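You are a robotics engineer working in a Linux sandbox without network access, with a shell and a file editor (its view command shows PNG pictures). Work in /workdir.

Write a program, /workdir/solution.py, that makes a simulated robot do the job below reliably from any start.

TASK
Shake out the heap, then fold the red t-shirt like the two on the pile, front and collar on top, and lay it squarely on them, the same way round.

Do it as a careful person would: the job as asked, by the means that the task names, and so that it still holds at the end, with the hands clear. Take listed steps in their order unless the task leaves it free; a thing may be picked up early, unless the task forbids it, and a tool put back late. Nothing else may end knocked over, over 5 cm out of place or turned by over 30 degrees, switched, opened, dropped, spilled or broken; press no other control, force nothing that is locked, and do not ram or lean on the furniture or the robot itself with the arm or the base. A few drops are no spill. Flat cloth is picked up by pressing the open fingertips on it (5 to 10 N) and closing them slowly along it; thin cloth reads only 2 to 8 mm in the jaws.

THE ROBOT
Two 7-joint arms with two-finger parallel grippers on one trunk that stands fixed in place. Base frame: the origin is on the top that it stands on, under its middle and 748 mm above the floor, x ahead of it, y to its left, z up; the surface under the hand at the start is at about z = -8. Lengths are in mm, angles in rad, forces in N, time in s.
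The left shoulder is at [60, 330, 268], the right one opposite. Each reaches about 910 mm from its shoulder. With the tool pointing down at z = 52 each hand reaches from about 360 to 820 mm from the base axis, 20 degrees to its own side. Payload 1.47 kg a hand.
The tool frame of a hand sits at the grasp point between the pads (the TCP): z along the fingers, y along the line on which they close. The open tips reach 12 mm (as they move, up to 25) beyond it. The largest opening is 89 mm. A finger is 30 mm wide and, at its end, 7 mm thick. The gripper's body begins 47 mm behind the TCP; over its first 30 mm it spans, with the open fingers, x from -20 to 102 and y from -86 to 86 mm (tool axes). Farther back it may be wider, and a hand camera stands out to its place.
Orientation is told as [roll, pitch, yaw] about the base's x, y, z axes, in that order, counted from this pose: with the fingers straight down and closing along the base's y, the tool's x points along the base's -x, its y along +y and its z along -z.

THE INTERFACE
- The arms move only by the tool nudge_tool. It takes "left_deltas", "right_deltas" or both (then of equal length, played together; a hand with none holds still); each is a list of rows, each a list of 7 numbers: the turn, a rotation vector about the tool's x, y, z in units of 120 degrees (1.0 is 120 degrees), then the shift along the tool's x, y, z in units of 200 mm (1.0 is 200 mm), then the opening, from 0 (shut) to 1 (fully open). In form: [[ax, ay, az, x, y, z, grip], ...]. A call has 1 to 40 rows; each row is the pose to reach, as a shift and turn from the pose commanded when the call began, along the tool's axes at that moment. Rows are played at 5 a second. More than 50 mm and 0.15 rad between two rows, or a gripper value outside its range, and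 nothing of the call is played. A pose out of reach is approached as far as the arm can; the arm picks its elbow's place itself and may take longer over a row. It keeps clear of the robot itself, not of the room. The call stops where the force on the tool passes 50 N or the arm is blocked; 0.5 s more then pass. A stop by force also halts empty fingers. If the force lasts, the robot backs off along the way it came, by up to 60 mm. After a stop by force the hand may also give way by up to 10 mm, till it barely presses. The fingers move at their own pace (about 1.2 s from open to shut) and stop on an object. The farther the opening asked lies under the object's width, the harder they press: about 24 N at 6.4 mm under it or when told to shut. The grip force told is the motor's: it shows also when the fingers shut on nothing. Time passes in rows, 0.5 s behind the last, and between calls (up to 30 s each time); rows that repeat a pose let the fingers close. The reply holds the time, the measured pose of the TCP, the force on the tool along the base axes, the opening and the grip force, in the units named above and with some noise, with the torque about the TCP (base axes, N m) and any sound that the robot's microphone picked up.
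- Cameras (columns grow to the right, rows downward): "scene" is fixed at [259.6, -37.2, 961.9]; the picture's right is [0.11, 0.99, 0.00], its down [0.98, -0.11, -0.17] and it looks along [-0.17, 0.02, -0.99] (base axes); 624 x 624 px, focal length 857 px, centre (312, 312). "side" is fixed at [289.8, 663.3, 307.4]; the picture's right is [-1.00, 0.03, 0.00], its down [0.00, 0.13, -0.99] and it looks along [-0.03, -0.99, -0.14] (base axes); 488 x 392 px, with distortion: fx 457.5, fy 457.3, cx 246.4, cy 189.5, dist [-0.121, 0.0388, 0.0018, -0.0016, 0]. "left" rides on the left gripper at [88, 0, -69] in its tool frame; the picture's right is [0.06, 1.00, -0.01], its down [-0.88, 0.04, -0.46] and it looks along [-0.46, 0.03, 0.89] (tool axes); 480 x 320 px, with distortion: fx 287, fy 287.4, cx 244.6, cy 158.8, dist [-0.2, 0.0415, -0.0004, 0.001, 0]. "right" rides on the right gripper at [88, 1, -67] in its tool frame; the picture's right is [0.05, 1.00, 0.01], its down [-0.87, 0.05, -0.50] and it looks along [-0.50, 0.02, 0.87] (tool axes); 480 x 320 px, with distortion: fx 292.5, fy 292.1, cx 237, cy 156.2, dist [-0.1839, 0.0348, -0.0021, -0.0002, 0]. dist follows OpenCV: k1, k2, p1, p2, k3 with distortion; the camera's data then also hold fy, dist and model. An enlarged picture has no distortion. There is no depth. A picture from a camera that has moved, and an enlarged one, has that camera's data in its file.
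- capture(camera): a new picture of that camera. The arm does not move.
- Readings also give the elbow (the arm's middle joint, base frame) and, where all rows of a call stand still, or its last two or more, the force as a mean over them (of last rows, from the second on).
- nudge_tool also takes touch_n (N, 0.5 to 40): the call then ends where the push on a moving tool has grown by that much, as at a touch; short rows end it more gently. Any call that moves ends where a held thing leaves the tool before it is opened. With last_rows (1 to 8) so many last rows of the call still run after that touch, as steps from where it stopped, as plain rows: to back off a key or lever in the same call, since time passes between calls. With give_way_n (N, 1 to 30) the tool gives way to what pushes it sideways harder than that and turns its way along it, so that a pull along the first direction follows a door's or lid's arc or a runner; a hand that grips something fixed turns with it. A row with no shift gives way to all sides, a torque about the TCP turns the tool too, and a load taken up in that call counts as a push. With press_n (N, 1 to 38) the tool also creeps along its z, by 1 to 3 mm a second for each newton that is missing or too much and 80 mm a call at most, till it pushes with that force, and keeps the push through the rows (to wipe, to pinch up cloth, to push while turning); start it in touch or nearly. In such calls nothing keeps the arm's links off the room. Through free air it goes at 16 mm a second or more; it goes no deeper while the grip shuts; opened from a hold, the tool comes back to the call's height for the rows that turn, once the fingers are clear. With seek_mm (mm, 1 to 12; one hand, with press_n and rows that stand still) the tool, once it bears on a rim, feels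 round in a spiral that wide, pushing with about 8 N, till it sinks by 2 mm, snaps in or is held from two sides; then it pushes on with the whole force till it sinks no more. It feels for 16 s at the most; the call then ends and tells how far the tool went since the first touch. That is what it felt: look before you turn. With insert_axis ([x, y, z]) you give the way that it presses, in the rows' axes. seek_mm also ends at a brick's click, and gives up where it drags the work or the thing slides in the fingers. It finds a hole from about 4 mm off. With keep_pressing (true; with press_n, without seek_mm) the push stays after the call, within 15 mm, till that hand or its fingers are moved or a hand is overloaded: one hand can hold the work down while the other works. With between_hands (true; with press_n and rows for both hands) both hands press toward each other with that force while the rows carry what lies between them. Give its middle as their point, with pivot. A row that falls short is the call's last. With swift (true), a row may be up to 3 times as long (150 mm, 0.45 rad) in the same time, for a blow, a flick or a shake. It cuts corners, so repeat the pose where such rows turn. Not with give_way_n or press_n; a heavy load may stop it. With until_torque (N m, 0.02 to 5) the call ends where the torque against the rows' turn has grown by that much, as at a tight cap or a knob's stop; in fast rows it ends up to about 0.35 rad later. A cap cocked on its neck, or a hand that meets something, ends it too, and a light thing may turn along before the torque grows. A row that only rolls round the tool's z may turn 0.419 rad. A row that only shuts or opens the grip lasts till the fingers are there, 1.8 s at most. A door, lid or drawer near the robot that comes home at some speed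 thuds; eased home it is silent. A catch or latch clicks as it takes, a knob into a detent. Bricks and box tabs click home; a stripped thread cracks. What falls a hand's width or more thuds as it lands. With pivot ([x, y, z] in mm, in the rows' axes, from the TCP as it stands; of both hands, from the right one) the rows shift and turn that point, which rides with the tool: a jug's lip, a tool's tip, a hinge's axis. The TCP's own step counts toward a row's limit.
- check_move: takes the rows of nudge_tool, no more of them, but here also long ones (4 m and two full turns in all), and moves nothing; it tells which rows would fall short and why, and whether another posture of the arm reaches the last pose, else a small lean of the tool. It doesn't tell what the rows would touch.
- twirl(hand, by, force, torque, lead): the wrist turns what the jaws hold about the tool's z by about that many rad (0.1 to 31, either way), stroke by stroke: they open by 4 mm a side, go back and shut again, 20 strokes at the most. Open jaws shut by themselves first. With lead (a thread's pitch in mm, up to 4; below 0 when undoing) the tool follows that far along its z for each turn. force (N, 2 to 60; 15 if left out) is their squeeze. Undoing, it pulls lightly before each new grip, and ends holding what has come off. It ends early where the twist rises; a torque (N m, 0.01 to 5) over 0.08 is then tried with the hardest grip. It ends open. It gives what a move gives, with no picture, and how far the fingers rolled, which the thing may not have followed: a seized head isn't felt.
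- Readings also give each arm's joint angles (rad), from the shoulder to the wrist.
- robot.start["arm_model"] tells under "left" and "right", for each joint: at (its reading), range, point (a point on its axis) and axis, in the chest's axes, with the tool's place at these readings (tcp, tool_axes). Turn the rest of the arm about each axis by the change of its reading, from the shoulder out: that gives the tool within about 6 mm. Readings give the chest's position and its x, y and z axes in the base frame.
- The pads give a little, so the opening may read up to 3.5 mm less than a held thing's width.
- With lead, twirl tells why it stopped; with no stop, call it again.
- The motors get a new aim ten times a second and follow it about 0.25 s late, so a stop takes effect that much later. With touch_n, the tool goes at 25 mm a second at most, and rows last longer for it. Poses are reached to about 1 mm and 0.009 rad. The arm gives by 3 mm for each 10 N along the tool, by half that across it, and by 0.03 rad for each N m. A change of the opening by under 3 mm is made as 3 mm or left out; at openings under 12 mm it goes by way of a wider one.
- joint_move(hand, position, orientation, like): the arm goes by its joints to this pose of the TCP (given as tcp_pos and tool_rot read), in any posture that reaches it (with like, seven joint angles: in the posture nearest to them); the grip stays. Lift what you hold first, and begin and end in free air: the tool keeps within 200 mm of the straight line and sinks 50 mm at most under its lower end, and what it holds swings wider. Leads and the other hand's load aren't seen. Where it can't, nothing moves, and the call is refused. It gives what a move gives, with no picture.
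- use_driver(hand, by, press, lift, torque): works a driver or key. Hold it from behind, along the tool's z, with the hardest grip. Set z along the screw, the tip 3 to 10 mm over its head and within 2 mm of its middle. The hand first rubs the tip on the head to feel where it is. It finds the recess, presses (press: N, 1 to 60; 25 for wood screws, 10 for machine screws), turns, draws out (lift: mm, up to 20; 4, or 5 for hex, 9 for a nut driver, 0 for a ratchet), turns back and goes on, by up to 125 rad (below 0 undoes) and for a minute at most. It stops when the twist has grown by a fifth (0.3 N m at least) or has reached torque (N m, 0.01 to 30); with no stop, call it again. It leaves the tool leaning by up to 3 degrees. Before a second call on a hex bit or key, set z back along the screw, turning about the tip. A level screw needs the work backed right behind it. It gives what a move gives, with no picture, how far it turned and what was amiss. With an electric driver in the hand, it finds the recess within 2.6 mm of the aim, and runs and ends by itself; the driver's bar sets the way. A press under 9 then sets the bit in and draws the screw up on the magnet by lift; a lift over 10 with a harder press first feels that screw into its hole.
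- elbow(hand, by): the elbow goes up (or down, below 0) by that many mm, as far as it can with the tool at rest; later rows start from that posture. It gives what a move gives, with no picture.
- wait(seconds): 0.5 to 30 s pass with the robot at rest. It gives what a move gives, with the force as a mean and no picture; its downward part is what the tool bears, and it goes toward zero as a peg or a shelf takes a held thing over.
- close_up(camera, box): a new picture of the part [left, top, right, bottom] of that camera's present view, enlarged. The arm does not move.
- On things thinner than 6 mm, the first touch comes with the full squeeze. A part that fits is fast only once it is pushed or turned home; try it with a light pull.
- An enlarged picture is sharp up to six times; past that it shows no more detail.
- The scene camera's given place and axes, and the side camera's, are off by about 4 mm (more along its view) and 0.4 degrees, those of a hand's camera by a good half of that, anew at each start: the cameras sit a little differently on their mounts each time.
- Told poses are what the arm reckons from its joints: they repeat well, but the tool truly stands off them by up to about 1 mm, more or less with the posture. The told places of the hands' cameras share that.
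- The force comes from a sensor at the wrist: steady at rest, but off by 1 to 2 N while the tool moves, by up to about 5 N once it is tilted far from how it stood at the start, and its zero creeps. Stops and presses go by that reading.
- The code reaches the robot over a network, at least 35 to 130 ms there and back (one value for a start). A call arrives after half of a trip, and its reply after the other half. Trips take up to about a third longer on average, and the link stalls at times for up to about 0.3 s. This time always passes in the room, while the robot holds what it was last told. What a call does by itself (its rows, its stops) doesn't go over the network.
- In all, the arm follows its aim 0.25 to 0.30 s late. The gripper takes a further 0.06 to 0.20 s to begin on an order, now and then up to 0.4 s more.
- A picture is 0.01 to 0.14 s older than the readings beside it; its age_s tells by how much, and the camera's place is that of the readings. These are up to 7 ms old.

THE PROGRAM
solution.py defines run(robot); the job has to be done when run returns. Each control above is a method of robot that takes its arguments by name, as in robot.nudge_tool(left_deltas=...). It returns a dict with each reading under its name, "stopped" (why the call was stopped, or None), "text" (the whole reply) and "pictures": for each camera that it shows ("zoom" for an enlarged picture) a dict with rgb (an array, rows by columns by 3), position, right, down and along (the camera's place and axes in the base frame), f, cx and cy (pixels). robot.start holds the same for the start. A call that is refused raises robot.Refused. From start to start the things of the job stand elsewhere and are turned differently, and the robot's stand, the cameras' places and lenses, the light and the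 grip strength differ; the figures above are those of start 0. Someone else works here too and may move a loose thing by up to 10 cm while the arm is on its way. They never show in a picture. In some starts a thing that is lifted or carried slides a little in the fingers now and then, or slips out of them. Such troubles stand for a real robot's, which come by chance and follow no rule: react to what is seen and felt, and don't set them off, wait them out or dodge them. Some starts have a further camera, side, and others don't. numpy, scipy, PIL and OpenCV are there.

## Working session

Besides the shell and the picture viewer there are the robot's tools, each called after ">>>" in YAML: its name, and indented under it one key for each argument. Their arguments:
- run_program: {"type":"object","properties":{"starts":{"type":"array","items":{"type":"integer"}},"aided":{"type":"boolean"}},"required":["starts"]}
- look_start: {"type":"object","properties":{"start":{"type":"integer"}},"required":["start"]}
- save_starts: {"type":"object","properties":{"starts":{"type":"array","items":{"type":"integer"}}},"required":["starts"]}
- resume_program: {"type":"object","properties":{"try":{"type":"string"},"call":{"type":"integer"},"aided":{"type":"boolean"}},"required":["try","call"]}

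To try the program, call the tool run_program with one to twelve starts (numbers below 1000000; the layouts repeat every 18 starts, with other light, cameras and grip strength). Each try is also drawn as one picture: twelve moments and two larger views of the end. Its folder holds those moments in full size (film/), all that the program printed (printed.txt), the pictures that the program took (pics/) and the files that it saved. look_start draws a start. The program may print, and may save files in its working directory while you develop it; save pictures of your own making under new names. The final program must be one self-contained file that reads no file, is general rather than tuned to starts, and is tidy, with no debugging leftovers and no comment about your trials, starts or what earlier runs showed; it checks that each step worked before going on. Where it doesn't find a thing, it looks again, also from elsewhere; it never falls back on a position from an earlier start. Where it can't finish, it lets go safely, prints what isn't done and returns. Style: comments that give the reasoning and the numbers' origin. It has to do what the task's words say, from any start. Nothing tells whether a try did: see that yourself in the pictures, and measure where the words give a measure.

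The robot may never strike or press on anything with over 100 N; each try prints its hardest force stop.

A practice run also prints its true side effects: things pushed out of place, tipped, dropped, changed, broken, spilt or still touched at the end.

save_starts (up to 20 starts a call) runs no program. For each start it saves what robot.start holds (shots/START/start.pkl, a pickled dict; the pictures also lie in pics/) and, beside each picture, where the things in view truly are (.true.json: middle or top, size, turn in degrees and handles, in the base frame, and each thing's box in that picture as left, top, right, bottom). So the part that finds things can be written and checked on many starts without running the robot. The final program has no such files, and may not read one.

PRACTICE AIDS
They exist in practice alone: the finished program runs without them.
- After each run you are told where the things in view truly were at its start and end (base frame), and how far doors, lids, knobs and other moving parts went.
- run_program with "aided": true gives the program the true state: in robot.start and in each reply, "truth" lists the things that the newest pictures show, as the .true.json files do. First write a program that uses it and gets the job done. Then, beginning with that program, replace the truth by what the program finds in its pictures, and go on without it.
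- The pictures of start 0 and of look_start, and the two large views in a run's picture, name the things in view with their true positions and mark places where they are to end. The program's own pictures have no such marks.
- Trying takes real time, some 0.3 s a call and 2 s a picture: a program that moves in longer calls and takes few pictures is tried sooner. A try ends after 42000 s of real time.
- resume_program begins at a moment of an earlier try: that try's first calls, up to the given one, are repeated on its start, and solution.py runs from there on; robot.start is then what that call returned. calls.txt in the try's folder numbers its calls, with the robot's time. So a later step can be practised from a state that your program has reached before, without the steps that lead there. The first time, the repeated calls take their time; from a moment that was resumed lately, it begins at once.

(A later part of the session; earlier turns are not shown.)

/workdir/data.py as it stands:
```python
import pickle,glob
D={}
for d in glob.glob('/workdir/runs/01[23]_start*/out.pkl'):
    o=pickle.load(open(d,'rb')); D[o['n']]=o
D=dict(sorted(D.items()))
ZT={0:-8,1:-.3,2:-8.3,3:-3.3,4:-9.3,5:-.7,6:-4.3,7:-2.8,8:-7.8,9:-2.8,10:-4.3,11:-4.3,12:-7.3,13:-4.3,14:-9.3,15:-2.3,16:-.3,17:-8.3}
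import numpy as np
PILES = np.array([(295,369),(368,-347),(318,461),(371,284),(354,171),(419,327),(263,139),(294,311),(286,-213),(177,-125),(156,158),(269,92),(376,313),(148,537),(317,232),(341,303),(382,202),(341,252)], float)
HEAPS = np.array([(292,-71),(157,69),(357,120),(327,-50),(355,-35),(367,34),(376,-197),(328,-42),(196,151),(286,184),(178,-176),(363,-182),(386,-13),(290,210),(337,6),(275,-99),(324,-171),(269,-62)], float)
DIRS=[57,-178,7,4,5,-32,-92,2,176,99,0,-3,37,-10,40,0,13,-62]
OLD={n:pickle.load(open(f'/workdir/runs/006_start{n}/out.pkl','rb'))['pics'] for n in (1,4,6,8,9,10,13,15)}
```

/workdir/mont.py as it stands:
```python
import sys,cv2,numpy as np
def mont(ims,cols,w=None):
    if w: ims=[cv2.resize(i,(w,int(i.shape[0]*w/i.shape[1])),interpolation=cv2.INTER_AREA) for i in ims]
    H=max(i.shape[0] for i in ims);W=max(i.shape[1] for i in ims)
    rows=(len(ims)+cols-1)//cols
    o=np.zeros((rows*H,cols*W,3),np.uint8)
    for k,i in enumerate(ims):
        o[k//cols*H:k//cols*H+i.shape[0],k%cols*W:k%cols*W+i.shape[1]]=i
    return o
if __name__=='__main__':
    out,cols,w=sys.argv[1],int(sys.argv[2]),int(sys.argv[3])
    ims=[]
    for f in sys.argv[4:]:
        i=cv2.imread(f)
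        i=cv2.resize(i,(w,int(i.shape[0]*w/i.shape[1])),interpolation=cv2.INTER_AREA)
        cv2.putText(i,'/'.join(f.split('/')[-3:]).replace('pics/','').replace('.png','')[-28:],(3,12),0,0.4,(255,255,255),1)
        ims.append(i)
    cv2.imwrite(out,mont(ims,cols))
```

```bash
cd /workdir && sed -n 351,700p src/e_job.py; cat src/z_dev.py
```

```text
        self.place = self.up = None         # where the shirt is thought to lie, and its collar to point
        self.width = self.length = None     # of its body, laid flat
        self.stacking = None        # how it is to go on the pile
        self.home = None            # the pile as it lay, if it had to be drawn in
        self.stacked = False
        self.chance = np.random.default_rng(0)

    def get_bearings(self):
        room, eyes = self.room, self.eyes
        for pictures in eyes.overviews():
            room.survey(pictures)
            heaps = [eyes.red_in(picture, 20, room.grid) for picture in pictures]
            pile = any(heaps) and next(filter(None, map(eyes.pile, eyes.yellow_places(pictures[-2:]))), None)
            if pile:
                break
        else:
            raise Impossible("the heap and the pile were not both found")
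        room.set_pile(*pile)
        self.place = max(filter(None, heaps), key=lambda outline: outline.area).middle
        room.level = self.hands.touch_bench(self.place)
        say('room', room.level, room.depth, 'pile', room.pile.outline.middle, np.degrees(angle_of(room.pile.up)), room.pile.width, room.pile.length, room.pile_top)  #D
        # A t-shirt is folded to a little over half its width, and in half lengthwise.
        self.width, self.length = 1.8 * room.pile.width, 2 * room.pile.length
        self.stacking = plan_fetching(room)[1]

    def see_pile(self, expected):
        """Look at the pile, which may have been moved."""
        top = self.room.pile_top
        self.room.set_pile(*self.eyes.pile(expected.outline.middle, top) or (expected, top))

    def fetch_pile(self):
        """Plan the stacking. A pile that the hands cannot both work on is pushed out for it."""
        room = self.room
        self.see_pile(room.pile)
        for _ in range(3):
            by, self.stacking = plan_fetching(room, self.place)
            if not by.any():
                return
            tag('fetch')  #D
            self.home = self.home or room.pile
            self.hands.push_pile(by)
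            self.see_pile(room.pile.moved(by))
        raise Impossible("the pile could not be brought within reach")

    def return_pile(self):
        """Push a pile that was fetched back to its place. The red shirt on it shows how far it went."""
        def uppermost():
            return self.see_stacked().outline.middle

        room = self.room
        for pushes_left in reversed(range(3 * bool(self.home))):
            tag('finback')  #D
            by = self.home.outline.middle - room.pile.outline.middle
            say('from home', by)  #D
            if norm(by) < 25:
                return
            if not pushes_left:
                raise Impossible("the pile is not back in its place")
            before = uppermost() if self.stacked else None
            self.hands.push_pile(by)
            if self.stacked:
                self.place = before + by
                room.set_pile(room.pile.moved(uppermost() - before), room.pile_top)
            else:
                self.see_pile(room.pile.moved(by))

    def see(self, thickness=4, height=650):
        outline = self.eyes.shirt(self.place, self.room.level + thickness, height)
        self.place = outline.middle
        return outline

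    def see_stacked(self):
        return folded_body(self.see(self.room.pile_top + 10 - self.room.level, 500), self.room.pile.up)

    def persist(self, step, *arguments):
        """A step whose pinch missed is begun anew."""
        for _ in range(4):
            try:
                return step(*arguments)
            except Missed as miss:
                print(f"Trying again: {miss}.")
                self.hands.let_go()
        raise Setback("the cloth could not be pinched")

    def shake_out(self, outline, body, ends):
        """Lift the shirt by two tips, draw it taut, shake it and lay it out. Gives where they end."""
        def opening(grips):
            return plan_opening([g.held for g in grips], grips[0].out + grips[1].out, 1.3 * self.width,
                                self.width, self.length, room, functools.partial(lay_tracks, grips))

        room, hands = self.room, self.hands
        pairs = tip_pairs(find_tips(outline, room), body, ends, self.width, self.chance)[:8]
        if not pairs:
            raise Impossible("the shirt has no two tips that can be taken")
        # A tip of a heap may be curled up and needs a long bite; a short one takes fewer layers.
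        ways = [(AWKWARD * rank + handicap, grips) for rank, pair in enumerate(pairs)
                for handicap, grips in tip_grips(pair, 42 if ends is None else 32)]
        grips = cheapest(ways, lambda grips: best_cost([[grip.press(room.level)] for grip in grips], room),
                         lambda grips: opening(grips)[0], usual=30)[1]
        tracks = opening(grips)[1]
        say('tips', [g.held for g in grips])  #D
        plan = hands.pinch(outline, grips, tracks)
        order = sorted(HANDS, key=lambda hand: norm(plan[hand][0, :2] - grips[0].middle))
        hands.follow(plan, 1, TAUT, 45)
        hands.stretch(plan, max(1.6 * self.width, norm(grips[0].held - grips[1].held) + 40))
        hands.shake()
        # The span tells how far the shirt hangs, so the rest is planned anew.
        now = dict(self.arms.pose)
        held, jaws = np.array([now[h][:2] for h in HANDS]), [now[h][3] + PI / 2 for h in HANDS]
        pointing = plan["left"][-1, :2] - plan["left"][SINKING, :2]
        tracks = plan_opening(held, pointing, norm(held[0] - held[1]), self.width, self.length, room,
                              functools.partial(laying, held, jaws), now)[1]
        plan = next(plan_tracks(tracks, room, now))[1]
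        self.lay(plan, 1)
        return np.array([plan[hand][LETTING_GO, :2] for hand in order])

    def lay(self, plan, first):
        self.hands.travel(plan, first, SINKING, 5.45)       # a hanging shirt swings once in 1.1 s
        self.place = np.mean([poses[[SINKING, LETTING_GO], :2] for poses in plan.values()], (0, 1))
        self.hands.follow(plan, SINKING, LETTING_GO + 1, [27, 30, 40, 40, 14])
        self.hands.release(plan)

    def lay_by_hem(self, body, flip):
        """Gives what the folding should cost at the best place."""
        grips = hem_grips(body)
        cost, tracks = plan_spreading(grips, flip, self.width, self.length, self.stacking, self.room)
        plan = self.hands.pinch(body.outline, grips, tracks)
        self.hands.follow(plan, 1, 3, 45)
        self.hands.travel(plan, 3, TAUT + 1, 5.45)
        self.hands.shake()
        self.lay(plan, TAUT + 1)
        return cost

    def face_up(self, body, z):
        picture = self.eyes.enlarge([body.at(body.length - 35)], z, 95)
        score, off = neckline(picture, z, body)
        say('neckline', score, off)  #D
        return score > NECKLINE_SHOWS

    def best_pull(self, body, bearable):
        """How far the shirt has to be pulled for the folding's cost to be bearable, or None."""
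        size = body.width, body.length
        cost, (_, _, pull) = cheapest(with_pulls(0, (body.hem, body.up), *size, self.room),
                                      *folding_costs(*size, self.stacking, self.room, body=body))
        say('folding cost', cost, pull)  #D
        return pull if cost < bearable else None

    def spread(self):
        """Get the shirt to lie flat and face down, at a place where it can be folded: a hold by
        the sleeves straightens its hem, and one by the hem then opens its top. Gives its Body and
        the pull that it needs."""
        ends, by_hem, patience, best = None, 0, 2, None
        for attempt in range(24):
            tag('spread')  #D
            if attempt > PAR['loops']: break  #D
            try:
                outline = self.see()
                body = find_body(outline, 0.82 * self.width, 1.2 * self.width)
                # Rolled edges and wrinkles make it smaller; but its size is only reckoned from the pile's.
                least = 0.96 - 0.003 * attempt
                hem_straight = body is not None and body.width > least * self.width and body.roughness < 12
                flat = hem_straight and body.length > least * self.length and lies_flat(body)
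                face_up = flat and self.face_up(body, self.room.level + 4)
                say('body', body and (body.hem, body.up, body.width, body.length, body.roughness, collar_middle(body), body.top(np.linspace(-.6, .6, 13) * body.width)), flat, face_up)  #D
                pull = self.best_pull(body, best + 70 * max(by_hem, 1)) if best and flat and not face_up else None
                if pull is not None:
                    return body, pull
                if flat and by_hem < 5:
                    patience = 2
                if hem_straight and patience > 0:
                    ends, best = None, self.lay_by_hem(body, face_up)
                    by_hem, patience = by_hem + 1, patience - 1
                else:
                    ends, by_hem, patience = self.shake_out(outline, body, ends), 0, 2
            except Setback as setback:
                print(f"Trying again: {setback}.")
                self.hands.let_go()
                if not isinstance(setback, Missed):     # the same step would fail the same way
                    by_hem, patience = 5, 0
        raise Impossible("the shirt would not lie flat")

    def turn_over(self, outline, ways):
        plan = self.hands.pinch(outline, *easiest(ways, self.room)[1])
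        self.hands.follow(plan, 1, LETTING_GO + 1, 32)
        self.hands.release(plan)

    def expect(self, width, length, thickness=4, height=650):
        """Look at the shirt, which should by now be an oblong of about that size."""
        outline = self.see(thickness, height)
        body = folded_body(outline, self.up, 0.8 if width < 1.1 * self.room.pile.width else 0.5)
        say('expect', width, length, 'got', body.hem, body.up, body.width, body.length, body.roughness, overhang(body))  #D
        if abs(body.width - width) > 30 or abs(body.length - length) > 35 or body.roughness > 16:
            raise Setback("a fold did not lie as it should")
        return body

    def fold_first_side(self, side, pull):
        tag('side')  #D
        body = self.expect(self.width, self.length)
        self.turn_over(body.outline, side_folds(body, side, first_crease(body, side, self.room), self.room, pull))
        self.place = self.place + (pull - 30) * side * body.across

    def fold_second_side(self, side):
        body = self.expect((self.width + strip_widths(self.room)[1]) / 2, self.length)
        self.turn_over(body.outline, side_folds(body, side, second_crease(body, side, self.room), self.room))

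    def fold_hem(self):
        tag('strip')  #D
        body = self.expect(strip_widths(self.room)[1], self.length, 7)
        for _ in range(2):
            if self.hands.tuck_in(body):
                body = self.expect(strip_widths(self.room)[1], self.length, 7)
        self.turn_over(body.outline, hem_folds(body, self.room))
        self.place = body.at(0.75 * body.length)

    def fold(self, body, pull):
        self.up = body.up
        self.persist(self.fold_first_side, near_side(body.up), pull)
        self.persist(self.fold_second_side, -near_side(body.up))
        self.persist(self.fold_hem)

    def ready_packet(self):
        """Look at the packet and, if it cannot be carried from where it lies, slide it to a better
        place. Gives its outline and the Grips and tracks of the carry."""
        room = self.room
        for slides_left in reversed(range(3)):
            tag('packet')  #D
            packet = self.expect(strip_widths(room)[1], room.pile.length, 12, 500)
            cost, grips, tracks = carry(packet, self.stacking)
            say('carry', cost)  #D
            if cost < EXTRA_STEP or not slides_left:
                break
            least, (by, turn) = plan_sliding(packet, self.stacking)
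            say('packet slide', least, by, turn)  #D
            if least > cost:
                break
            self.hands.slide(packet, by, turn)
            self.place, self.up = self.place + by, heading(angle_of(packet.up) + turn)
        return packet.outline, grips, tracks

    def stack(self):
        room, hands = self.room, self.hands
        tag('pile')  #D
        self.fetch_pile()
        plan = hands.pinch(*self.ready_packet())
        hands.follow(plan, 1, 3, 40)
        hands.travel(plan, 3, SINKING, 3.9)       # the packet swings once in 0.8 s
        tag('hang')  #D
        for hand in HANDS:
            moved = drift(self.eyes.capture(hand), room.pile_top - 8, room.pile.outline, room.pile.outline.middle, 170, yellowness)
            say('pile drift', moved)  #D
            if norm(moved) > 15:
                raise Missed("the pile has been moved")
        plan = self.aim_collar(plan)
        hands.follow(plan, HALF_DOWN + 1, LETTING_GO + 1, [30, 14])
        self.place, self.stacked = room.pile.outline.middle, True
        hands.release(plan)

    def aim_collar(self, plan):
        """Lay the packet's collar half down and look. One pinch often takes more cloth than the
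        other, so that it lands askew: it is then lifted and laid again. Gives the amended plan."""
        pile, hands = self.room.pile, self.hands
        plan = {hand: poses[SINKING - 1:] for hand, poses in plan.items()}
        hands.follow(plan, 1, HALF_DOWN + 1, [20, 30, 36])
        for _ in range(2):
            tag('half')  #D
            aside = self.eyes.collar_error()
            say('collar error', round(aside))  #D
            if abs(aside) < 8:
                break
            fold = np.mean([poses[LETTING_GO, :2] for poses in plan.values()], 0)
            amended = ({hand: turned(poses, fold, -part * aside / (0.7 * pile.length)) for hand, poses in plan.items()}
                       for part in (1, 0.7, 0.4))
            better = next((paths for paths in amended if self.arms.clear_poses(paths) == len(paths["left"]) and self.arms.can(paths)), None)
            if better is None:
                break
            hands.follow({hand: [*plan[hand][2::-1], better[hand][0]] for hand in HANDS}, 0, None, [36, 30, 20, 5])
            plan = better
            hands.follow(plan, 1, HALF_DOWN + 1, [20, 30, 36])
        else:  #D
            say('collar error', round(self.eyes.collar_error()))  #D
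        return plan

    def inspect(self):
        """What is amiss with the shirt on the pile, if anything."""
        tag('final')  #D
        pile, body = self.room.pile, self.see_stacked()
        ways = np.array([pile.up, -pile.up, pile.across, -pile.across]).T
        edges = (body.outline.edge @ ways).max(0) - (pile.outline.edge @ ways).max(0)
        face_up = self.face_up(body, self.room.pile_top + 10)
        print('edges', edges.round(), 'size', round(body.width), round(body.length), 'turn', np.degrees(wrap(angle_of(body.up) - angle_of(pile.up))).round(), 'over', round(overhang(body)), 'rough', round(body.roughness, 1), face_up)  #D
        if abs(edges).max() > 25:
            return "the shirt's edges are not on the pile's"
        if overhang(body) > 15:
            return "a part of the shirt sticks out"
        return None if face_up else "the shirt's collar does not show"

    def unstack(self):
        room, hands = self.room, self.hands
        tag('unstack')  #D
        packet = self.see_stacked()
        plan = hands.pinch(packet.outline, *plan_unstacking(packet, room))
        hands.follow(plan, 1, 3, 40)
        self.lay(plan, 3)
        self.stacked = False

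    def work(self):
        for tries_left in reversed(range(PAR['tries'])):
            try:
                if self.stacking is None:
                    self.get_bearings()
                if self.stacked:
                    self.persist(self.unstack)
                self.fold(*self.spread())
                self.persist(self.stack)
                self.hands.pat(self.room.pile)
            except Setback as setback:
                print(f"Setback: {setback}.")
                self.hands.let_go()
            fault = self.inspect() if self.stacked else "the shirt is not on the pile"
            fault = fault or (PAR['redo'] and tries_left and 'forced')  #D
            if not fault:
                print("The red shirt lies folded on the pile.")
                return
            if not tries_left:
                raise Impossible(fault)
            print(f"Starting over: {fault}.")


def run(robot):
    job = Job(robot)
    for part in (job.work, job.return_pile):
        try:
            part()
        except (Impossible, Setback, robot.Refused) as reason:
            job.hands.let_go()
            print(f"The job is not done: {reason}.")


_run = run
def run(robot):
    global say, tag
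    import traceback
    r = Logged(robot); say = r.say
    def tag(t): r.tag = t
    rng = np.random.default_rng(int(abs(sum(robot.start['left_tcp_pos'])) * 10))
    pick = {k: v[rng.integers(len(v))] for k, v in VAR.items()}
    PAR.update(pick); say('VAR', pick)
    try: _run(r)
    except Exception:
        s = traceback.format_exc(); say(s); print(s[-300:])
    say('END', time.time() - r.t0)
```

```bash
cd /workdir && cat lg.sh t4.py t33.py; ./lg.sh 029_start442 'stacking|fetch|push|goal|room|Trying|Setback|done|carry' 260 | head -40; ./lg.sh 026_start406 'stacking|fetch|push|slid|goal|room|Trying|Setback|done|carry|home|edges' 260 | head -40
```

```text
#!/bin/bash
# lg.sh run pattern : condensed log
grep -E "${2:-^(room|opening|span|spreading|plan|body|neck|folding|expect|REFUSED)|stopped|short}" /workdir/runs/$1/log.txt | sed -E 's/np.float64//g; s/array//g; s/([0-9]\.[0-9]{2})[0-9]+/\1/g; s/([0-9]{2})\.[0-9]*/\1/g; s/[()]//g; s/ +/ /g; s/, /,/g' | cut -c1-${3:-230}
from data import D,ZT,PILES,HEAPS; from rooms import *; import time,sys; from mont import mont
from multiprocessing import Pool
np.set_printoptions(precision=0,suppress=True,linewidth=200)
O=pickle.load(open('tmp/ov.pkl','rb'))
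def room(n):
    k=n%18; r=Room(); r.survey(O[n]['ov']); r.set_pile(find_pile(O[n]['pile'][-1],ZT[k]+27,PILES[k]) or find_pile(O[n]['pile'][0],ZT[k]+27,PILES[k]),ZT[k]+35); r.level=ZT[k]; return r
def heap(n):
    k=n%18
    if k in D: g=Grid(HEAPS[k],330); return Outline(g,red_cloth(*g.view(D[k]['heapZ'],ZT[k]+4),1.))
    return outline_of(room_of('runs/021_start351')[1][0],ZT[k]+4)
def f(n):
    t=time.time(); r=room(n); by,st=plan_fetching(r); c=stacking_cost(st)
    s=f'{n}/{n%18} by {by} stack {c:.0f} {st[2:]} {time.time()-t:.0f}s'
    G=tip_grips(tip_pairs(find_tips(heap(n),r),None,None,320,None)[0],42)[0][1]
    c,tr=plan_opening([g.held for g in G],G[0].out+G[1].out,416,320,436,r,functools.partial(lay_tracks,G))
    e=np.array([t_[-3].pose[:2] for t_ in tr]); up=unit(tr[0][-1].pose[:2]-e[0]); a=e.mean(0)-250*up
    s+=f' | open {c:.0f} {a} {np.degrees(angle_of(up)):.0f} {time.time()-t:.0f}s'
    G=[Grip(a+k*143*left_of(up),-up,24,8) for k in (1,-1)]
    import parts; S={}; parts.say=lambda *a: S.update({a[0]:a}); c,tr=plan_spreading(G,False,320,436,st,r); pl=S['goal'][2]; s+=' TWO'*('spreading' in S)
    s+=f' | spread {c:.0f} (lay {best_cost(tr,r):.0f} fold {np.array([f(pl) for f in folding_costs(320,436,st,r)])} crowd {crowding(SHIRT_SHAPE,*pl[:2],320,436,r):.0f}) {pl[0]} {np.degrees(angle_of(pl[1])):.0f} pull {pl[2]} {time.time()-t:.0f}s'
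    print(s,flush=True)
    g=Grid((380,0),(420,660),3.2); X=g.places(); A,B=(g.view(p,0)[0] for p in O[n]['ov'])
    im=np.where(X[...,1:]>0,A,B); m=r.margin(X)<0; im[m]=im[m]*.5+[0,30,110]; im[r.grid.read(r.standing[0][1],X,99)<1]+=[60,0,0]; im[r.grid.read(r.standing[1][1],X,99)<1]+=[0,60,0]; im=np.clip(im,0,255).astype(np.uint8)
    for P,col in ((st.room.pile.outline.edge,(255,0,255)),(figure(SHIRT_SHAPE,*pl[:2],320,436),(255,255,255)),(cv2.convexHull(np.float32([*e,a+160*left_of(up),a-160*left_of(up)]))[:,0],(0,255,0))): cv2.polylines(im,[((P-g.origin)/g.cell)[:,::-1].astype(np.int32)],True,col)
    im=im[::-1,::-1,::-1].copy(); cv2.putText(im,str(n),(3,14),0,.5,(255,255,255),1); return im
if __name__=='__main__': cv2.imwrite('tmp/a.png',mont(Pool(2).map(f,[int(a) for a in sys.argv[1:]],1),4))
from t4 import *
import parts
n=int(sys.argv[1]); r=room(n); c,st=plan_stacking(r)
X=r.grid.places(); feet=(norm(X)<75)|(abs(abs(X)-(60,330)).max(-1)<88)
things=ndimage.distance_transform_edt(~(~r.free&r.on_bench(X+20*r.ahead)&~feet))*4
def dense(rim): return np.concatenate([rim+k*(np.roll(rim,1,-2)-rim) for k in (0,.25,.5,.75)],-2)
def g(a):
    up=heading(np.radians(a)); M=Grid((360,-100),(100,200),10.).places().reshape(-1,2); H=M-up*218
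    c=crowding(SHIRT_SHAPE,H,up,320,436,r); d=r.grid.read(things,dense(figure(SHIRT_SHAPE,H,up,320,436))).min(-1); c[d<14]=np.inf; out=[]
    for _ in range(5):
        k=c.argmin()
        if c[k]>400: break
        for flip in (1,-1):
            parts.near_side=lambda up: flip*(-1 if left_of(up)[0]>0 else 1)
            pin=folding_costs(320,436,st,r,1)[:3]
            for hh,q in with_pulls(c[k],(H[k],up),320,436,r)[:4 if flip>0 else 1]:
                v=np.array([f(q) for f in pin]); out.append((hh+v.sum(),f'{a} crowd {c[k]:.0f} {hh:.0f} d {d[k]:.0f} {H[k]} flip {flip} pull {q[2]} pinch {v}',q,flip))
        c[norm(H-H[k])<18]=np.inf
    if not out: return f'{a} none {c.min():.0f}'
    b=min(out,key=lambda x:x[0]); parts.near_side=lambda up: b[3]*(-1 if left_of(up)[0]>0 else 1)
    return b[1]+f' full {np.array([f(b[2]) for f in folding_costs(320,436,st,r)])}'
if __name__=='__main__': print('\n'.join(Pool(2).map(g,range(0,360,10),1)))
room -3.72 563 pile [152 156] 3.15 179 219 28
stacking 106 43,-61,0,8,20
fetching 162 [160 0.]
goal 569 [ 458,-301],[-0.77,0.64],0
[3686s t=399] open_wide<look<pile<see_pile<fetch_pile< | l [261 49 183] F[0.1,0.2,-0.7] w88 el[ 13 325 562] j7 1.0 | r [ 92 5 191] F[0.2,0.4,-0.6] w88 el[ 5 -357 559] j7 0.7
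 pic 36 pile_left capture<look<pile<see_pile<fetch_pile<st {}
 pic 37 pile_leftZ enlarge<pile<see_pile<fetch_pile<stack<p {}
stacking 105 43,-61,0,8,20
fetching 203 [200 40]
[3749s t=441] swing<swing_round<reach<one_hand<push_pi | l [162 499 405] F[0.4,-0.2,-0.4] w88 el[-17 224 535] j7 -0.2
[3752s t=445] swing<swing_round<reach<one_hand<push_pi | r [ 67 76 162] F[0.4,0.5,-0.6] w88 el[ 60 -311 565] j7 1.4
[3753s t=447] one_hand<push_pile<fetch_pile<stack<pers | r [ 11 133 123] F[0.3,0.4,-0.5] w56 el[ 58 -240 552] j7 1.5
push [200 40] right [[8.82,132,-0.72,3.21,0.1,0.01],[43,134,-0.72,3.21,-0.05,-0.0],[243,174,-0.72,3.21,-0.35,-0.02],[213,172,-0.72,3.21,-0.35,-0.02]]
[3789s t=452] push_pile<fetch_pile<stack<persist<work | r [206 173 50] F[0.3,0.9,-0.7] w56 el[ 61 -164 515] j7 1.7 right hand out of reach,approached as far as the arm can: row 26 row 26: the arm would meet the other arm; short by 14 mm and 0.0 rad
[3791s t=453] push_pile<fetch_pile<stack<persist<work | r [206 173 50] F[0.2,0.7,-1.1] w56 el[ 61 -164 515] j7 1.7
[3793s t=455] push_pile<fetch_pile<stack<persist<work | r [205 173 50] F[0.2,0.6,-1.2] w56 el[ 61 -164 515] j7 1.7 right hand out of reach,approached as far as the arm can: row 1 row 1: the arm would meet the other arm; short by 53 mm and 0.0 rad
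room -3.79 563 pile [155 158] 3.41 177 218 31
stacking 98 60,-60,0,8,20
goal 490 [200,-10],[ 0.5 ,-0.87],0
goal 370 [200,-10],[ 0.5 ,-0.87],0
stacking 98 60,-60,0,8,20
carry 465
packet slide 159 [0. 0.] -1.2
[2807s t=464] swing<swing_round<reach<one_hand<slide<r | l [162 499 405] F[-0.1,0.3,0.0] w88 el[-17 223 535] j7 -0.2
[2810s t=468] swing<swing_round<reach<one_hand<slide<r | r [ 422 -362 186] F[-0.1,0.1,0.5] w88 el[ 21 -329 563] j7 -0.7
[2811s t=470] one_hand<slide<ready_packet<stack<persis | r [ 422 -282 137] F[0.2,0.4,0.5] w86 el[ 49 -325 565] j7 -0.5
[2827s t=472] slide<ready_packet<stack<persist<work | r [ 423 -282 22] F[-0.9,0.6,5.1] w82 el[ 145 -322 553] j7 -0.4
[2869s t=475] slide<ready_packet<stack<persist<work | r [ 423 -282 20] F[-1.8,0.6,9.6] w83 el[ 146 -322 553] j7 -0.4
[2945s t=480] slide<ready_packet<stack<persist<work | r [ 424 -332 19] F[0.7,1.9,8.9] w83 el[ 145 -328 553] j7 0.6
slid True [0. 0.] -1.2
[2956s t=481] slide<ready_packet<stack<persist<work stopped in row 3 right hand: the held thing left the tool; the commanded pose is now the measured | r [ 421 -333 74] F[0.1,0.2,0.8] w84 el[ 90 -332 564] j7 0.6
[2958s t=482] slide<ready_packet<stack<persist<work | r [ 421 -333 74] F[-0.1,0.3,0.4] w84 el[ 91 -332 564] j7 0.6
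[2958s t=483] withdraw<slide<ready_packet<stack<persis | l [134 527 511] F[-0.3,0.3,-0.4] w88 el[ 11 271 556] j7 -0.3 | r [ 420 -333 180] F[-0.1,0.0,0.4] w84 el[ 19 -337 563] j7 0.6
carry 244
packet slide 114 [ 0. 20] 0.0
[3179s t=522] swing<swing_round<reach<one_hand<slide<r | l [162 499 405] F[-0.2,0.2,-0.3] w88 el[-17 224 535] j7 -0.2
[3183s t=527] swing<swing_round<reach<one_hand<slide<r | r [ 427 -270 187] F[0.1,-0.2,0.7] w88 el[ 29 -332 564] j7 1.7
[3184s t=529] one_hand<slide<ready_packet<stack<persis | r [ 386 -270 137] F[0.1,0.1,0.6] w85 el[ 13 -333 562] j7 1.7
[3213s t=531] slide<ready_packet<stack<persist<work | r [ 387 -271 22] F[-0.4,0.6,4.7] w85 el[ 119 -320 560] j7 1.8
[3268s t=534] slide<ready_packet<stack<persist<work | r [ 387 -270 19] F[-1.2,0.0,9.9] w86 el[ 123 -319 559] j7 1.8
[3290s t=536] slide<ready_packet<stack<persist<work | r [ 387 -251 19] F[-0.2,-2.8,8.3] w86 el[ 124 -316 558] j7 1.8
slid True [ 0. 20] 0.0
[3304s t=537] slide<ready_packet<stack<persist<work stopped in row 3 right hand: the held thing left the tool; the commanded pose is now the measured | r [ 385 -251 74] F[-0.4,-0.3,0.3] w85 el[ 64 -324 566] j7 1.8
[3305s t=538] slide<ready_packet<stack<persist<work | r [ 385 -251 75] F[-0.4,0.1,0.3] w85 el[ 64 -324 566] j7 1.8
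[3306s t=540] withdraw<slide<ready_packet<stack<persis | l [134 527 511] F[-0.4,0.2,-0.1] w88 el[ 12 272 556] j7 -0.3 | r [ 425 -251 179] F[-0.1,-0.2,0.4] w85 el[ 33 -329 564] j7 1.8
carry 108
```

```bash
cd /workdir && ls runs/029_start442 runs/029_start442/film | head -40; cat t30.py; cat devlog.py
```

```text
runs/029_start442:
calls.txt
film
film.png
log.txt
pics
pics.pkl
printed.txt
solution.py

runs/029_start442/film:
00_0s.png
01_22s.png
02_38s.png
03_114s.png
04_138s.png
05_154s.png
06_214s.png
07_240s.png
08_284s.png
09_333s.png
10_370s.png
11_464s.png
# t30.py N.. : overview + free map, large
from t4 import *
ims=[]
for n in map(int,sys.argv[1:]):
    r=room(n); g=Grid((330,0),(330,660),1.8); X=g.places(); A,B=(g.view(p,0)[0] for p in O[n]['ov'])
    im=np.where(X[...,1:]>0,A,B); im=np.clip(im*1.3,0,255).astype(np.uint8)
    cs=cv2.findContours((r.margin(X)>0).astype(np.uint8),cv2.RETR_LIST,cv2.CHAIN_APPROX_NONE)[0]; cv2.drawContours(im,cs,-1,(0,255,255),1)
    pl={10:(np.array([200,-10]),np.array([.5,-.866])),13:(np.array([574,187]),unit(np.array([-.98,-.17])))}.get(n%18)
    if pl: cv2.polylines(im,[((figure(SHIRT_SHAPE,*pl,320,436)-g.origin)/g.cell)[:,::-1].astype(np.int32)],True,(255,255,255))
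    im=im[::-1,::-1,::-1].copy(); cv2.putText(im,str(n),(3,14),0,.5,(255,255,255),1); ims.append(im)
cv2.imwrite('tmp/a.png',mont(ims,2))
import time, pickle, sys
KEYS = [[317.5, 43.1, 369.3], [318.6, 35.2, 369.7], [530.5, 82.3, 351.5], [318.6, 32.6, 369.6], [388.0, 49.8, 293.1], [378.1, 100.6, 350.2], [383.2, 79.9, 311.7], [387.5, 56.4, 282.2], [383.7, 73.4, 337.6], [446.0, 124.6, 270.8], [317.5, 43.7, 369.5], [376.6, 109.9, 342.5]]
def variant(robot): return int(np.argmin(np.linalg.norm(np.array(KEYS) - robot.start['left_tcp_pos'], axis=1)))
class Logged:
    def __init__(s, robot):
        s.r = robot; s.start = robot.start; s.Refused = robot.Refused; s.t0 = time.time(); s.f = open('log.txt', 'w'); s.pics = []; s.tag = ''
        s.truth = {t['name']: t for t in robot.start.get('truth', [])}
        np.set_printoptions(precision=2, suppress=True, linewidth=200)
    def say(s, *a): print(*a, file=s.f, flush=True)
    def __getattr__(s, name):
        def call(**kw):
            f = sys._getframe(1); who = []
            while f and f.f_code.co_name != 'run': who.append(f.f_code.co_name); f = f.f_back
            who = '<'.join(w for w in who if w not in ('play', 'move', '<genexpr>', '<lambda>'))[:40]
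            try: l = getattr(s.r, name)(**kw)
            except s.Refused as e:
                s.say('REFUSED', name, who, e); raise
            s.truth.update({t['name']: t for t in l.get('truth', [])})
            if name == 'check_move': s.say('   check', who, l['text'][:260])
            elif l.get('pictures'):
                p = dict(next(iter(l['pictures'].values()))); p['tag'] = s.tag + '_' + kw['camera'] + ('Z' if name == 'close_up' else ''); p['truth'] = dict(s.truth); p['who'] = who
                t = s.truth.get('red t-shirt', {})
                s.say('   pic', len(s.pics), p['tag'], who, {k: t[k] for k in ('own_corners', 'neck', 'lies_open', 'top_z') if k in t})
                s.pics.append(p); pickle.dump(s.pics, open('pics.pkl', 'wb'))
            else:
                hs = [h for h in HANDS if h + '_deltas' in kw or kw.get('hand') == h]
                s.say(f"[{time.time()-s.t0:.0f}s t={l['t']:.1f}] {who}", (l['stopped'] or '')[:100], *[f"| {h[0]} {np.round(l[h+'_tcp_pos']).astype(int)} F{l[h+'_force']} w{l[h+'_gripper_width']} el{np.round(l[h+'_elbow']).astype(int)} j7 {l[h+'_joint angles'][6]:.1f}" for h in hs], *[x[:200] for x in l['text'].split('\n') if 'short' in x])
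            return l
        return call
```

```bash
cd /workdir && cat runs/026_start406/printed.txt; cat runs/023_start370/printed.txt runs/023_start388/printed.txt; cat fin.py; python3 fin.py '026_start406 023_start388 029_start445 029_start463' 330 4 final; cp tmp/a.png tmp/b.png; OMP_NUM_THREADS=1 python3 t30.py 442 445; python3 mont.py tmp/c.png 1 1400 tmp/b.png tmp/a.png
```

```text
edges [16. -0. 16.  3.] size 180 234 turn -3.0 over 9 rough 16.2 True
The red shirt lies folded on the pile.
Setback: the arms cannot do that where the shirt lies.
The job is not done: the shirt is not on the pile.
edges [17.  5.  9.  2.] size 173 240 turn 0.0 over 15 rough 10.3 True
The red shirt lies folded on the pile.
# fin.py RUNGLOBS [w] [cols] [tags]: packet/final views turned collar-up, with the pile's outline
import sys,pickle,glob,cv2,numpy as np
from parts import *; from mont import mont
w=int(sys.argv[2]) if len(sys.argv)>2 else 320; cols=int(sys.argv[3]) if len(sys.argv)>3 else 4
tags=(sys.argv[4] if len(sys.argv)>4 else 'final').split(',')
ims=[]
for d in sorted(sum((glob.glob(f'runs/{g}') for g in sys.argv[1].split(',')),[]),key=lambda d:(d[:8],int(d.split('start')[1].split('_')[0]))):
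    P=pickle.load(open(d+'/pics.pkl','rb')); L=[l for l in open(d+'/log.txt') if l.startswith('room')]
    if not L: continue
    t=L[0].replace('[',' ').replace(']',' ').split(); lev=float(t[1]); mid=np.array([float(t[4]),float(t[5])]); top=float(t[9])
    pp=[p for p in P if p['who'].startswith('enlarge<pile') and not p['tag'].startswith('finb')][-1]
    ray=pp['along']+(240-pp['cx'])/pp['f']*pp['right']+(160-pp['cy'])/pp['f']*pp['down']; mid=(pp['position']+ray*(top-pp['position'][2])/ray[2])[:2]; pile=find_pile(pp,top-8,mid)
    for tg in tags:
        Q=[p for p in P if p['who'].startswith('enlarge<shirt') and p['tag'].startswith(tg)]
        pass
    for tg,p in [(tg,p) for p in P for tg in tags if p['who'].startswith('enlarge<shirt') and p['tag'].startswith(tg)]:
        if tg.startswith('fin'): g=Grid(pile.outline.middle,150,300/(w-1),-pile.up); z=top+10
        else:
            z=lev+8; ray=p['along']+(240-p['cx'])/p['f']*p['right']+(160-p['cy'])/p['f']*p['down']; c=(p['position']+ray*(z-p['position'][2])/ray[2])[:2]
            h=150 if tg=='packet' else 260
            up=[l for l in open(d+'/log.txt') if l.startswith('expect')][-1].replace('[',' ').replace(']',' ').split(); up=unit(np.array([float(up[6]),float(up[7])]))
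            g=Grid(c,h,2*h/(w-1),-up)
        im=g.view(p,z)[0]; im=np.ascontiguousarray(np.clip(im*min(2,235/np.percentile(im[w//3:2*w//3,w//3:2*w//3,0],90)),0,255).astype(np.uint8)[:,:,::-1]); im=cv2.resize(im,(w,w))
        if tg.startswith('fin'): cv2.polylines(im,[(((pile.outline.edge-g.origin)@g.axes.T/g.cell)[:,::-1]).round().astype(np.int32)],True,(0,255,0),1)
        cv2.putText(im,d.split('start')[1]+' '+tg,(3,14),0,.5,(255,255,255),1); ims.append(im)
cv2.imwrite('tmp/a.png',mont(ims,cols))Traceback (most recent call last):
  File "/workdir/fin.py", line 26, in <module>
    cv2.imwrite('tmp/a.png',mont(ims,cols))
                            ~~~~^^^^^^^^^^
  File "/workdir/mont.py", line 4, in mont
    H=max(i.shape[0] for i in ims);W=max(i.shape[1] for i in ims)
ValueError: max() iterable argument is empty
Traceback (most recent call last):
  File "/workdir/t30.py", line 5, in <module>
    r=room(n); g=Grid((330,0),(330,660),1.8); X=g.places(); A,B=(g.view(p,0)[0] for p in O[n]['ov'])
  File "/workdir/t4.py", line 6, in room
    k=n%18; r=Room(); r.survey(O[n]['ov']); r.set_pile(find_pile(O[n]['pile'][-1],ZT[k]+27,PILES[k]) or find_pile(O[n]['pile'][0],ZT[k]+27,PILES[k]),ZT[k]+35); r.level=ZT[k]; return r
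                               ~^^^
KeyError: 442
```

View /workdir/tmp/c.png

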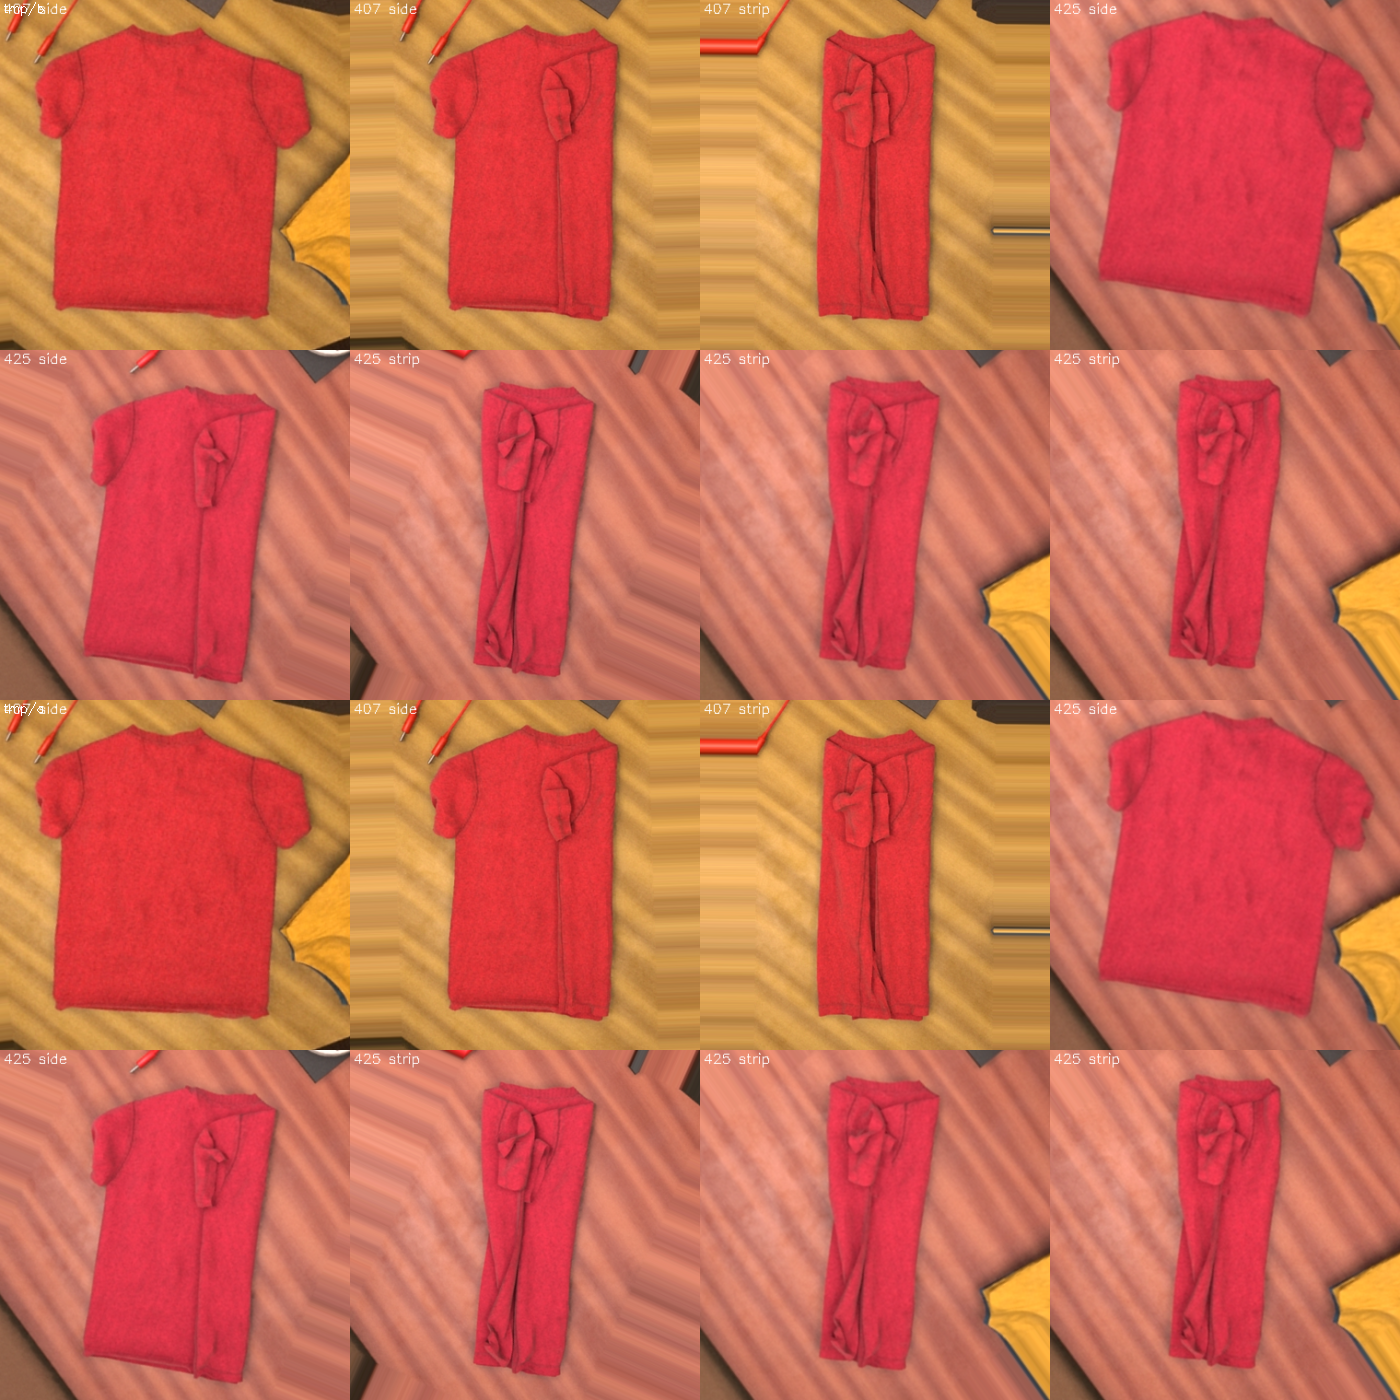

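```bash
cd /workdir && cat collect.py; OMP_NUM_THREADS=1 timeout 500 python3 collect.py; python3 fin.py '026_start406,023_start388,029_start445,029_start463' 300 4 final && cp tmp/a.png tmp/b.png && OMP_NUM_THREADS=1 python3 t30.py 442 445 && python3 mont.py tmp/c.png 1 1200 tmp/b.png tmp/a.png
```

```text
# gather overview / pile pictures of all logged runs -> tmp/ov.pkl
import pickle,glob,numpy as np
from data import D,ZT,PILES,DIRS
out={}
for d in sorted(glob.glob('runs/01[23]_start*')):
    try: o=pickle.load(open(d+'/out.pkl','rb'))
    except Exception: continue
    n=int(d.split('start')[1]); out[n]=dict(ov=[o['survey_left'],o['survey_right']],pile=[o[k] for k in ('pileZ','pile2Z') if k in o])
for d in sorted(glob.glob('runs/01[4-9]_start*')+glob.glob('runs/0[2-9]?_start*')):
    try: P=pickle.load(open(d+'/pics.pkl','rb')); n=int(d.split('start')[1])
    except Exception: continue
    ov=[p for p in P if 'overviews' in p.get('who','')][:2]
    if len(ov)==2: out[n]=dict(ov=ov,pile=[p for p in P if p['who'].startswith('enlarge<pile<get')])
for v in out.values():
    for p in v['ov']+v['pile']: p.pop('truth',None)
pickle.dump(out,open('tmp/ov.pkl','wb')); print(len(out))
151
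```

View /workdir/tmp/c.png

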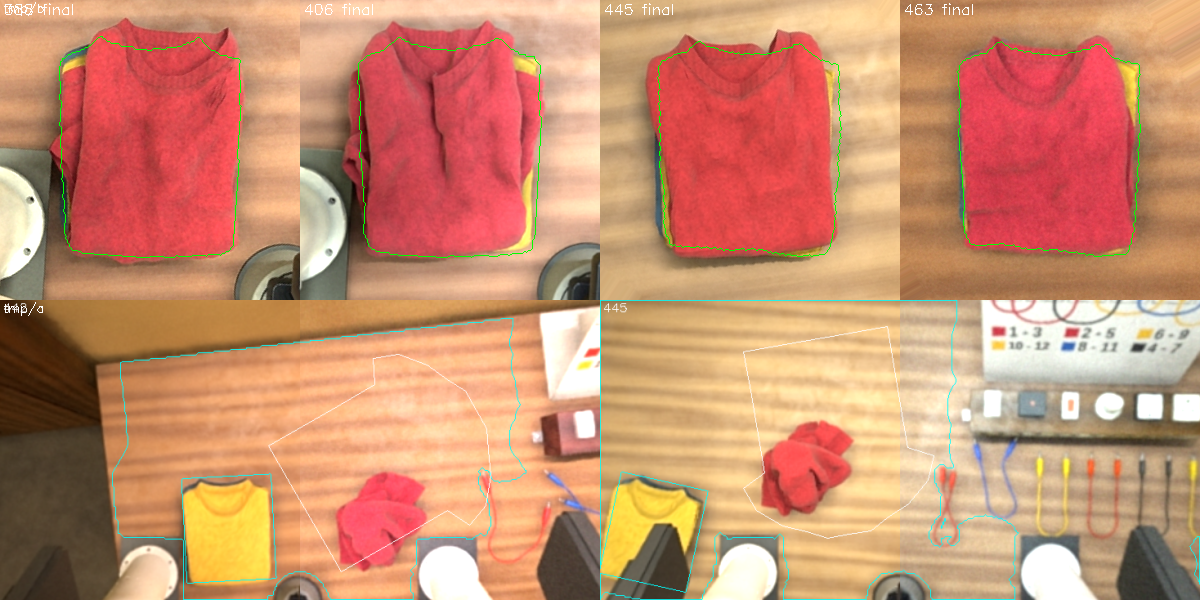

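```bash
cd /workdir && for n in 460 478; do ./lg.sh 029_start$n '^fetching|^push|push_pile<|let_go|Setback' 200 | head -9; done; ./lg.sh 029_start442 'push_pile<|let_go|from home' 170 | tail -7; cat runs/029_start4{42,60,78}/printed.txt
```

```text
fetching 162 [160 0.]
[3184s t=276] let_go<spread<work | l [242 499 466] F[0.2,-0.2,-0.2] w88 el[ 12 290 559] j7 0.0 | r [227 -87 605] F[0.8,0.0,0.5] w88 el[ 68 -267 559] j7 1.9
[3192s t=277] withdraw<let_go<spread<work | l [162 499 465] F[-0.2,-0.1,0.0] w88 el[-27 261 544] j7 -0.1 | r [ 227 -167 604] F[0.8,-0.1,0.6] w88 el[ 54 -351 565] j7 1.8
fetching 170 [160 20]
[4126s t=441] one_hand<push_pile<fetch_pile<stack<pers | r [ 18 138 127] F[-0.2,-0.1,0.0] w56 el[ 61 -238 551] j7 1.5 right hand out of reach,approached as far as the arm can: row 7 row 7: the arm wou
[4127s t=442] one_hand<push_pile<fetch_pile<stack<pers | r [ 18 137 127] F[-0.2,-0.1,0.1] w56 el[ 61 -238 551] j7 1.5
[4128s t=443] one_hand<push_pile<fetch_pile<stack<pers | r [ 18 137 127] F[-0.3,-0.1,0.1] w56 el[ 61 -238 551] j7 1.5 right hand out of reach,approached as far as the arm can: row 1 row 1: the arm wou
[4129s t=443] one_hand<push_pile<fetch_pile<stack<pers | r [ 18 137 127] F[-0.3,0.0,0.1] w56 el[ 61 -238 551] j7 1.5
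push [160 20] right [[9.43,142,-0.68,3.2,0.1,0.01],[44,144,-0.68,3.2,-0.05,-0.0],[204,164,-0.68,3.2,-0.5,-0.03],[174,163,-0.68,3.2,-0.5,-0.03]]
fetching 162 [160 0.]
[2625s t=275] let_go<spread<work | l [242 500 465] F[-0.1,-0.4,0.1] w88 el[ 12 291 559] j7 0.0 | r [ 339 -219 610] F[0.5,0.0,0.6] w88 el[ 120 -333 560] j7 -1.7
[2627s t=277] withdraw<let_go<spread<work | l [162 499 465] F[0.3,-0.2,0.4] w88 el[-26 262 545] j7 -0.1 | r [ 283 -163 611] F[0.2,0.5,0.2] w88 el[ 57 -328 566] j7 -1.6
fetching 162 [160 0.]
[3241s t=435] one_hand<push_pile<fetch_pile<stack<pers | r [ 24 138 134] F[0.3,0.2,0.3] w61 el[ 64 -243 553] j7 1.5 right hand out of reach,approached as far as the arm can: row 6 row 6: the arm would
[3242s t=436] one_hand<push_pile<fetch_pile<stack<pers | r [ 25 138 134] F[0.3,0.2,0.4] w61 el[ 64 -243 553] j7 1.5
[3243s t=437] one_hand<push_pile<fetch_pile<stack<pers | r [ 25 138 134] F[0.3,0.2,0.4] w61 el[ 64 -243 553] j7 1.5 right hand out of reach,approached as far as the arm can: row 1 row 1: the arm would
[3243s t=438] one_hand<push_pile<fetch_pile<stack<pers | r [ 25 138 134] F[0.2,0.2,0.5] w61 el[ 64 -243 553] j7 1.5
[3244s t=440] one_hand<push_pile<fetch_pile<stack<pers | r [ 25 138 134] F[0.3,0.2,0.4] w56 el[ 64 -243 553] j7 1.5 right hand out of reach,approached as far as the arm can: row 1 row 1: the arm would
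[3798s t=459] let_go<work | l [162 499 436] F[0.1,0.0,-0.1] w88 el[-11 233 540] j7 -0.2 | r [206 173 52] F[0.5,0.5,-1.1] w56 el[ 61 -165 516] j7 1.7 right hand out of rea
[3799s t=460] let_go<work | r [206 173 52] F[0.4,0.5,-1.1] w56 el[ 61 -165 516] j7 1.7
[3801s t=461] let_go<work | l [162 499 466] F[0.7,-0.2,-0.1] w88 el[ -4 244 546] j7 -0.2 | r [205 174 56] F[0.4,0.5,-1.4] w56 el[ 61 -167 517] j7 1.7 right hand out of re
[3804s t=462] let_go | l [161 500 496] F[0.1,-0.9,-0.2] w88 el[ 6 258 552] j7 -0.2 | r [205 174 61] F[0.4,0.6,-1.1] w56 el[ 62 -170 519] j7 1.7 right hand out of reach,ap
[3804s t=463] let_go | r [205 174 60] F[0.5,0.5,-1.0] w56 el[ 62 -169 519] j7 1.7
[3806s t=464] let_go | l [162 499 526] F[0.2,0.1,-0.4] w88 el[ 16 272 557] j7 -0.2 | r [205 173 66] F[0.2,0.5,-1.1] w56 el[ 62 -173 521] j7 1.7 right hand out of reach,ap
from home [0. 0.]
Setback: an arm fell short.
The job is not done: the shirt is not on the pile.
Trying again: the arms cannot do that where the shirt lies.
Setback: an arm fell short.
The job is not done: the shirt is not on the pile.
Trying again: the arms cannot do that where the shirt lies.
Setback: an arm fell short.
The job is not done: the shirt is not on the pile.
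```

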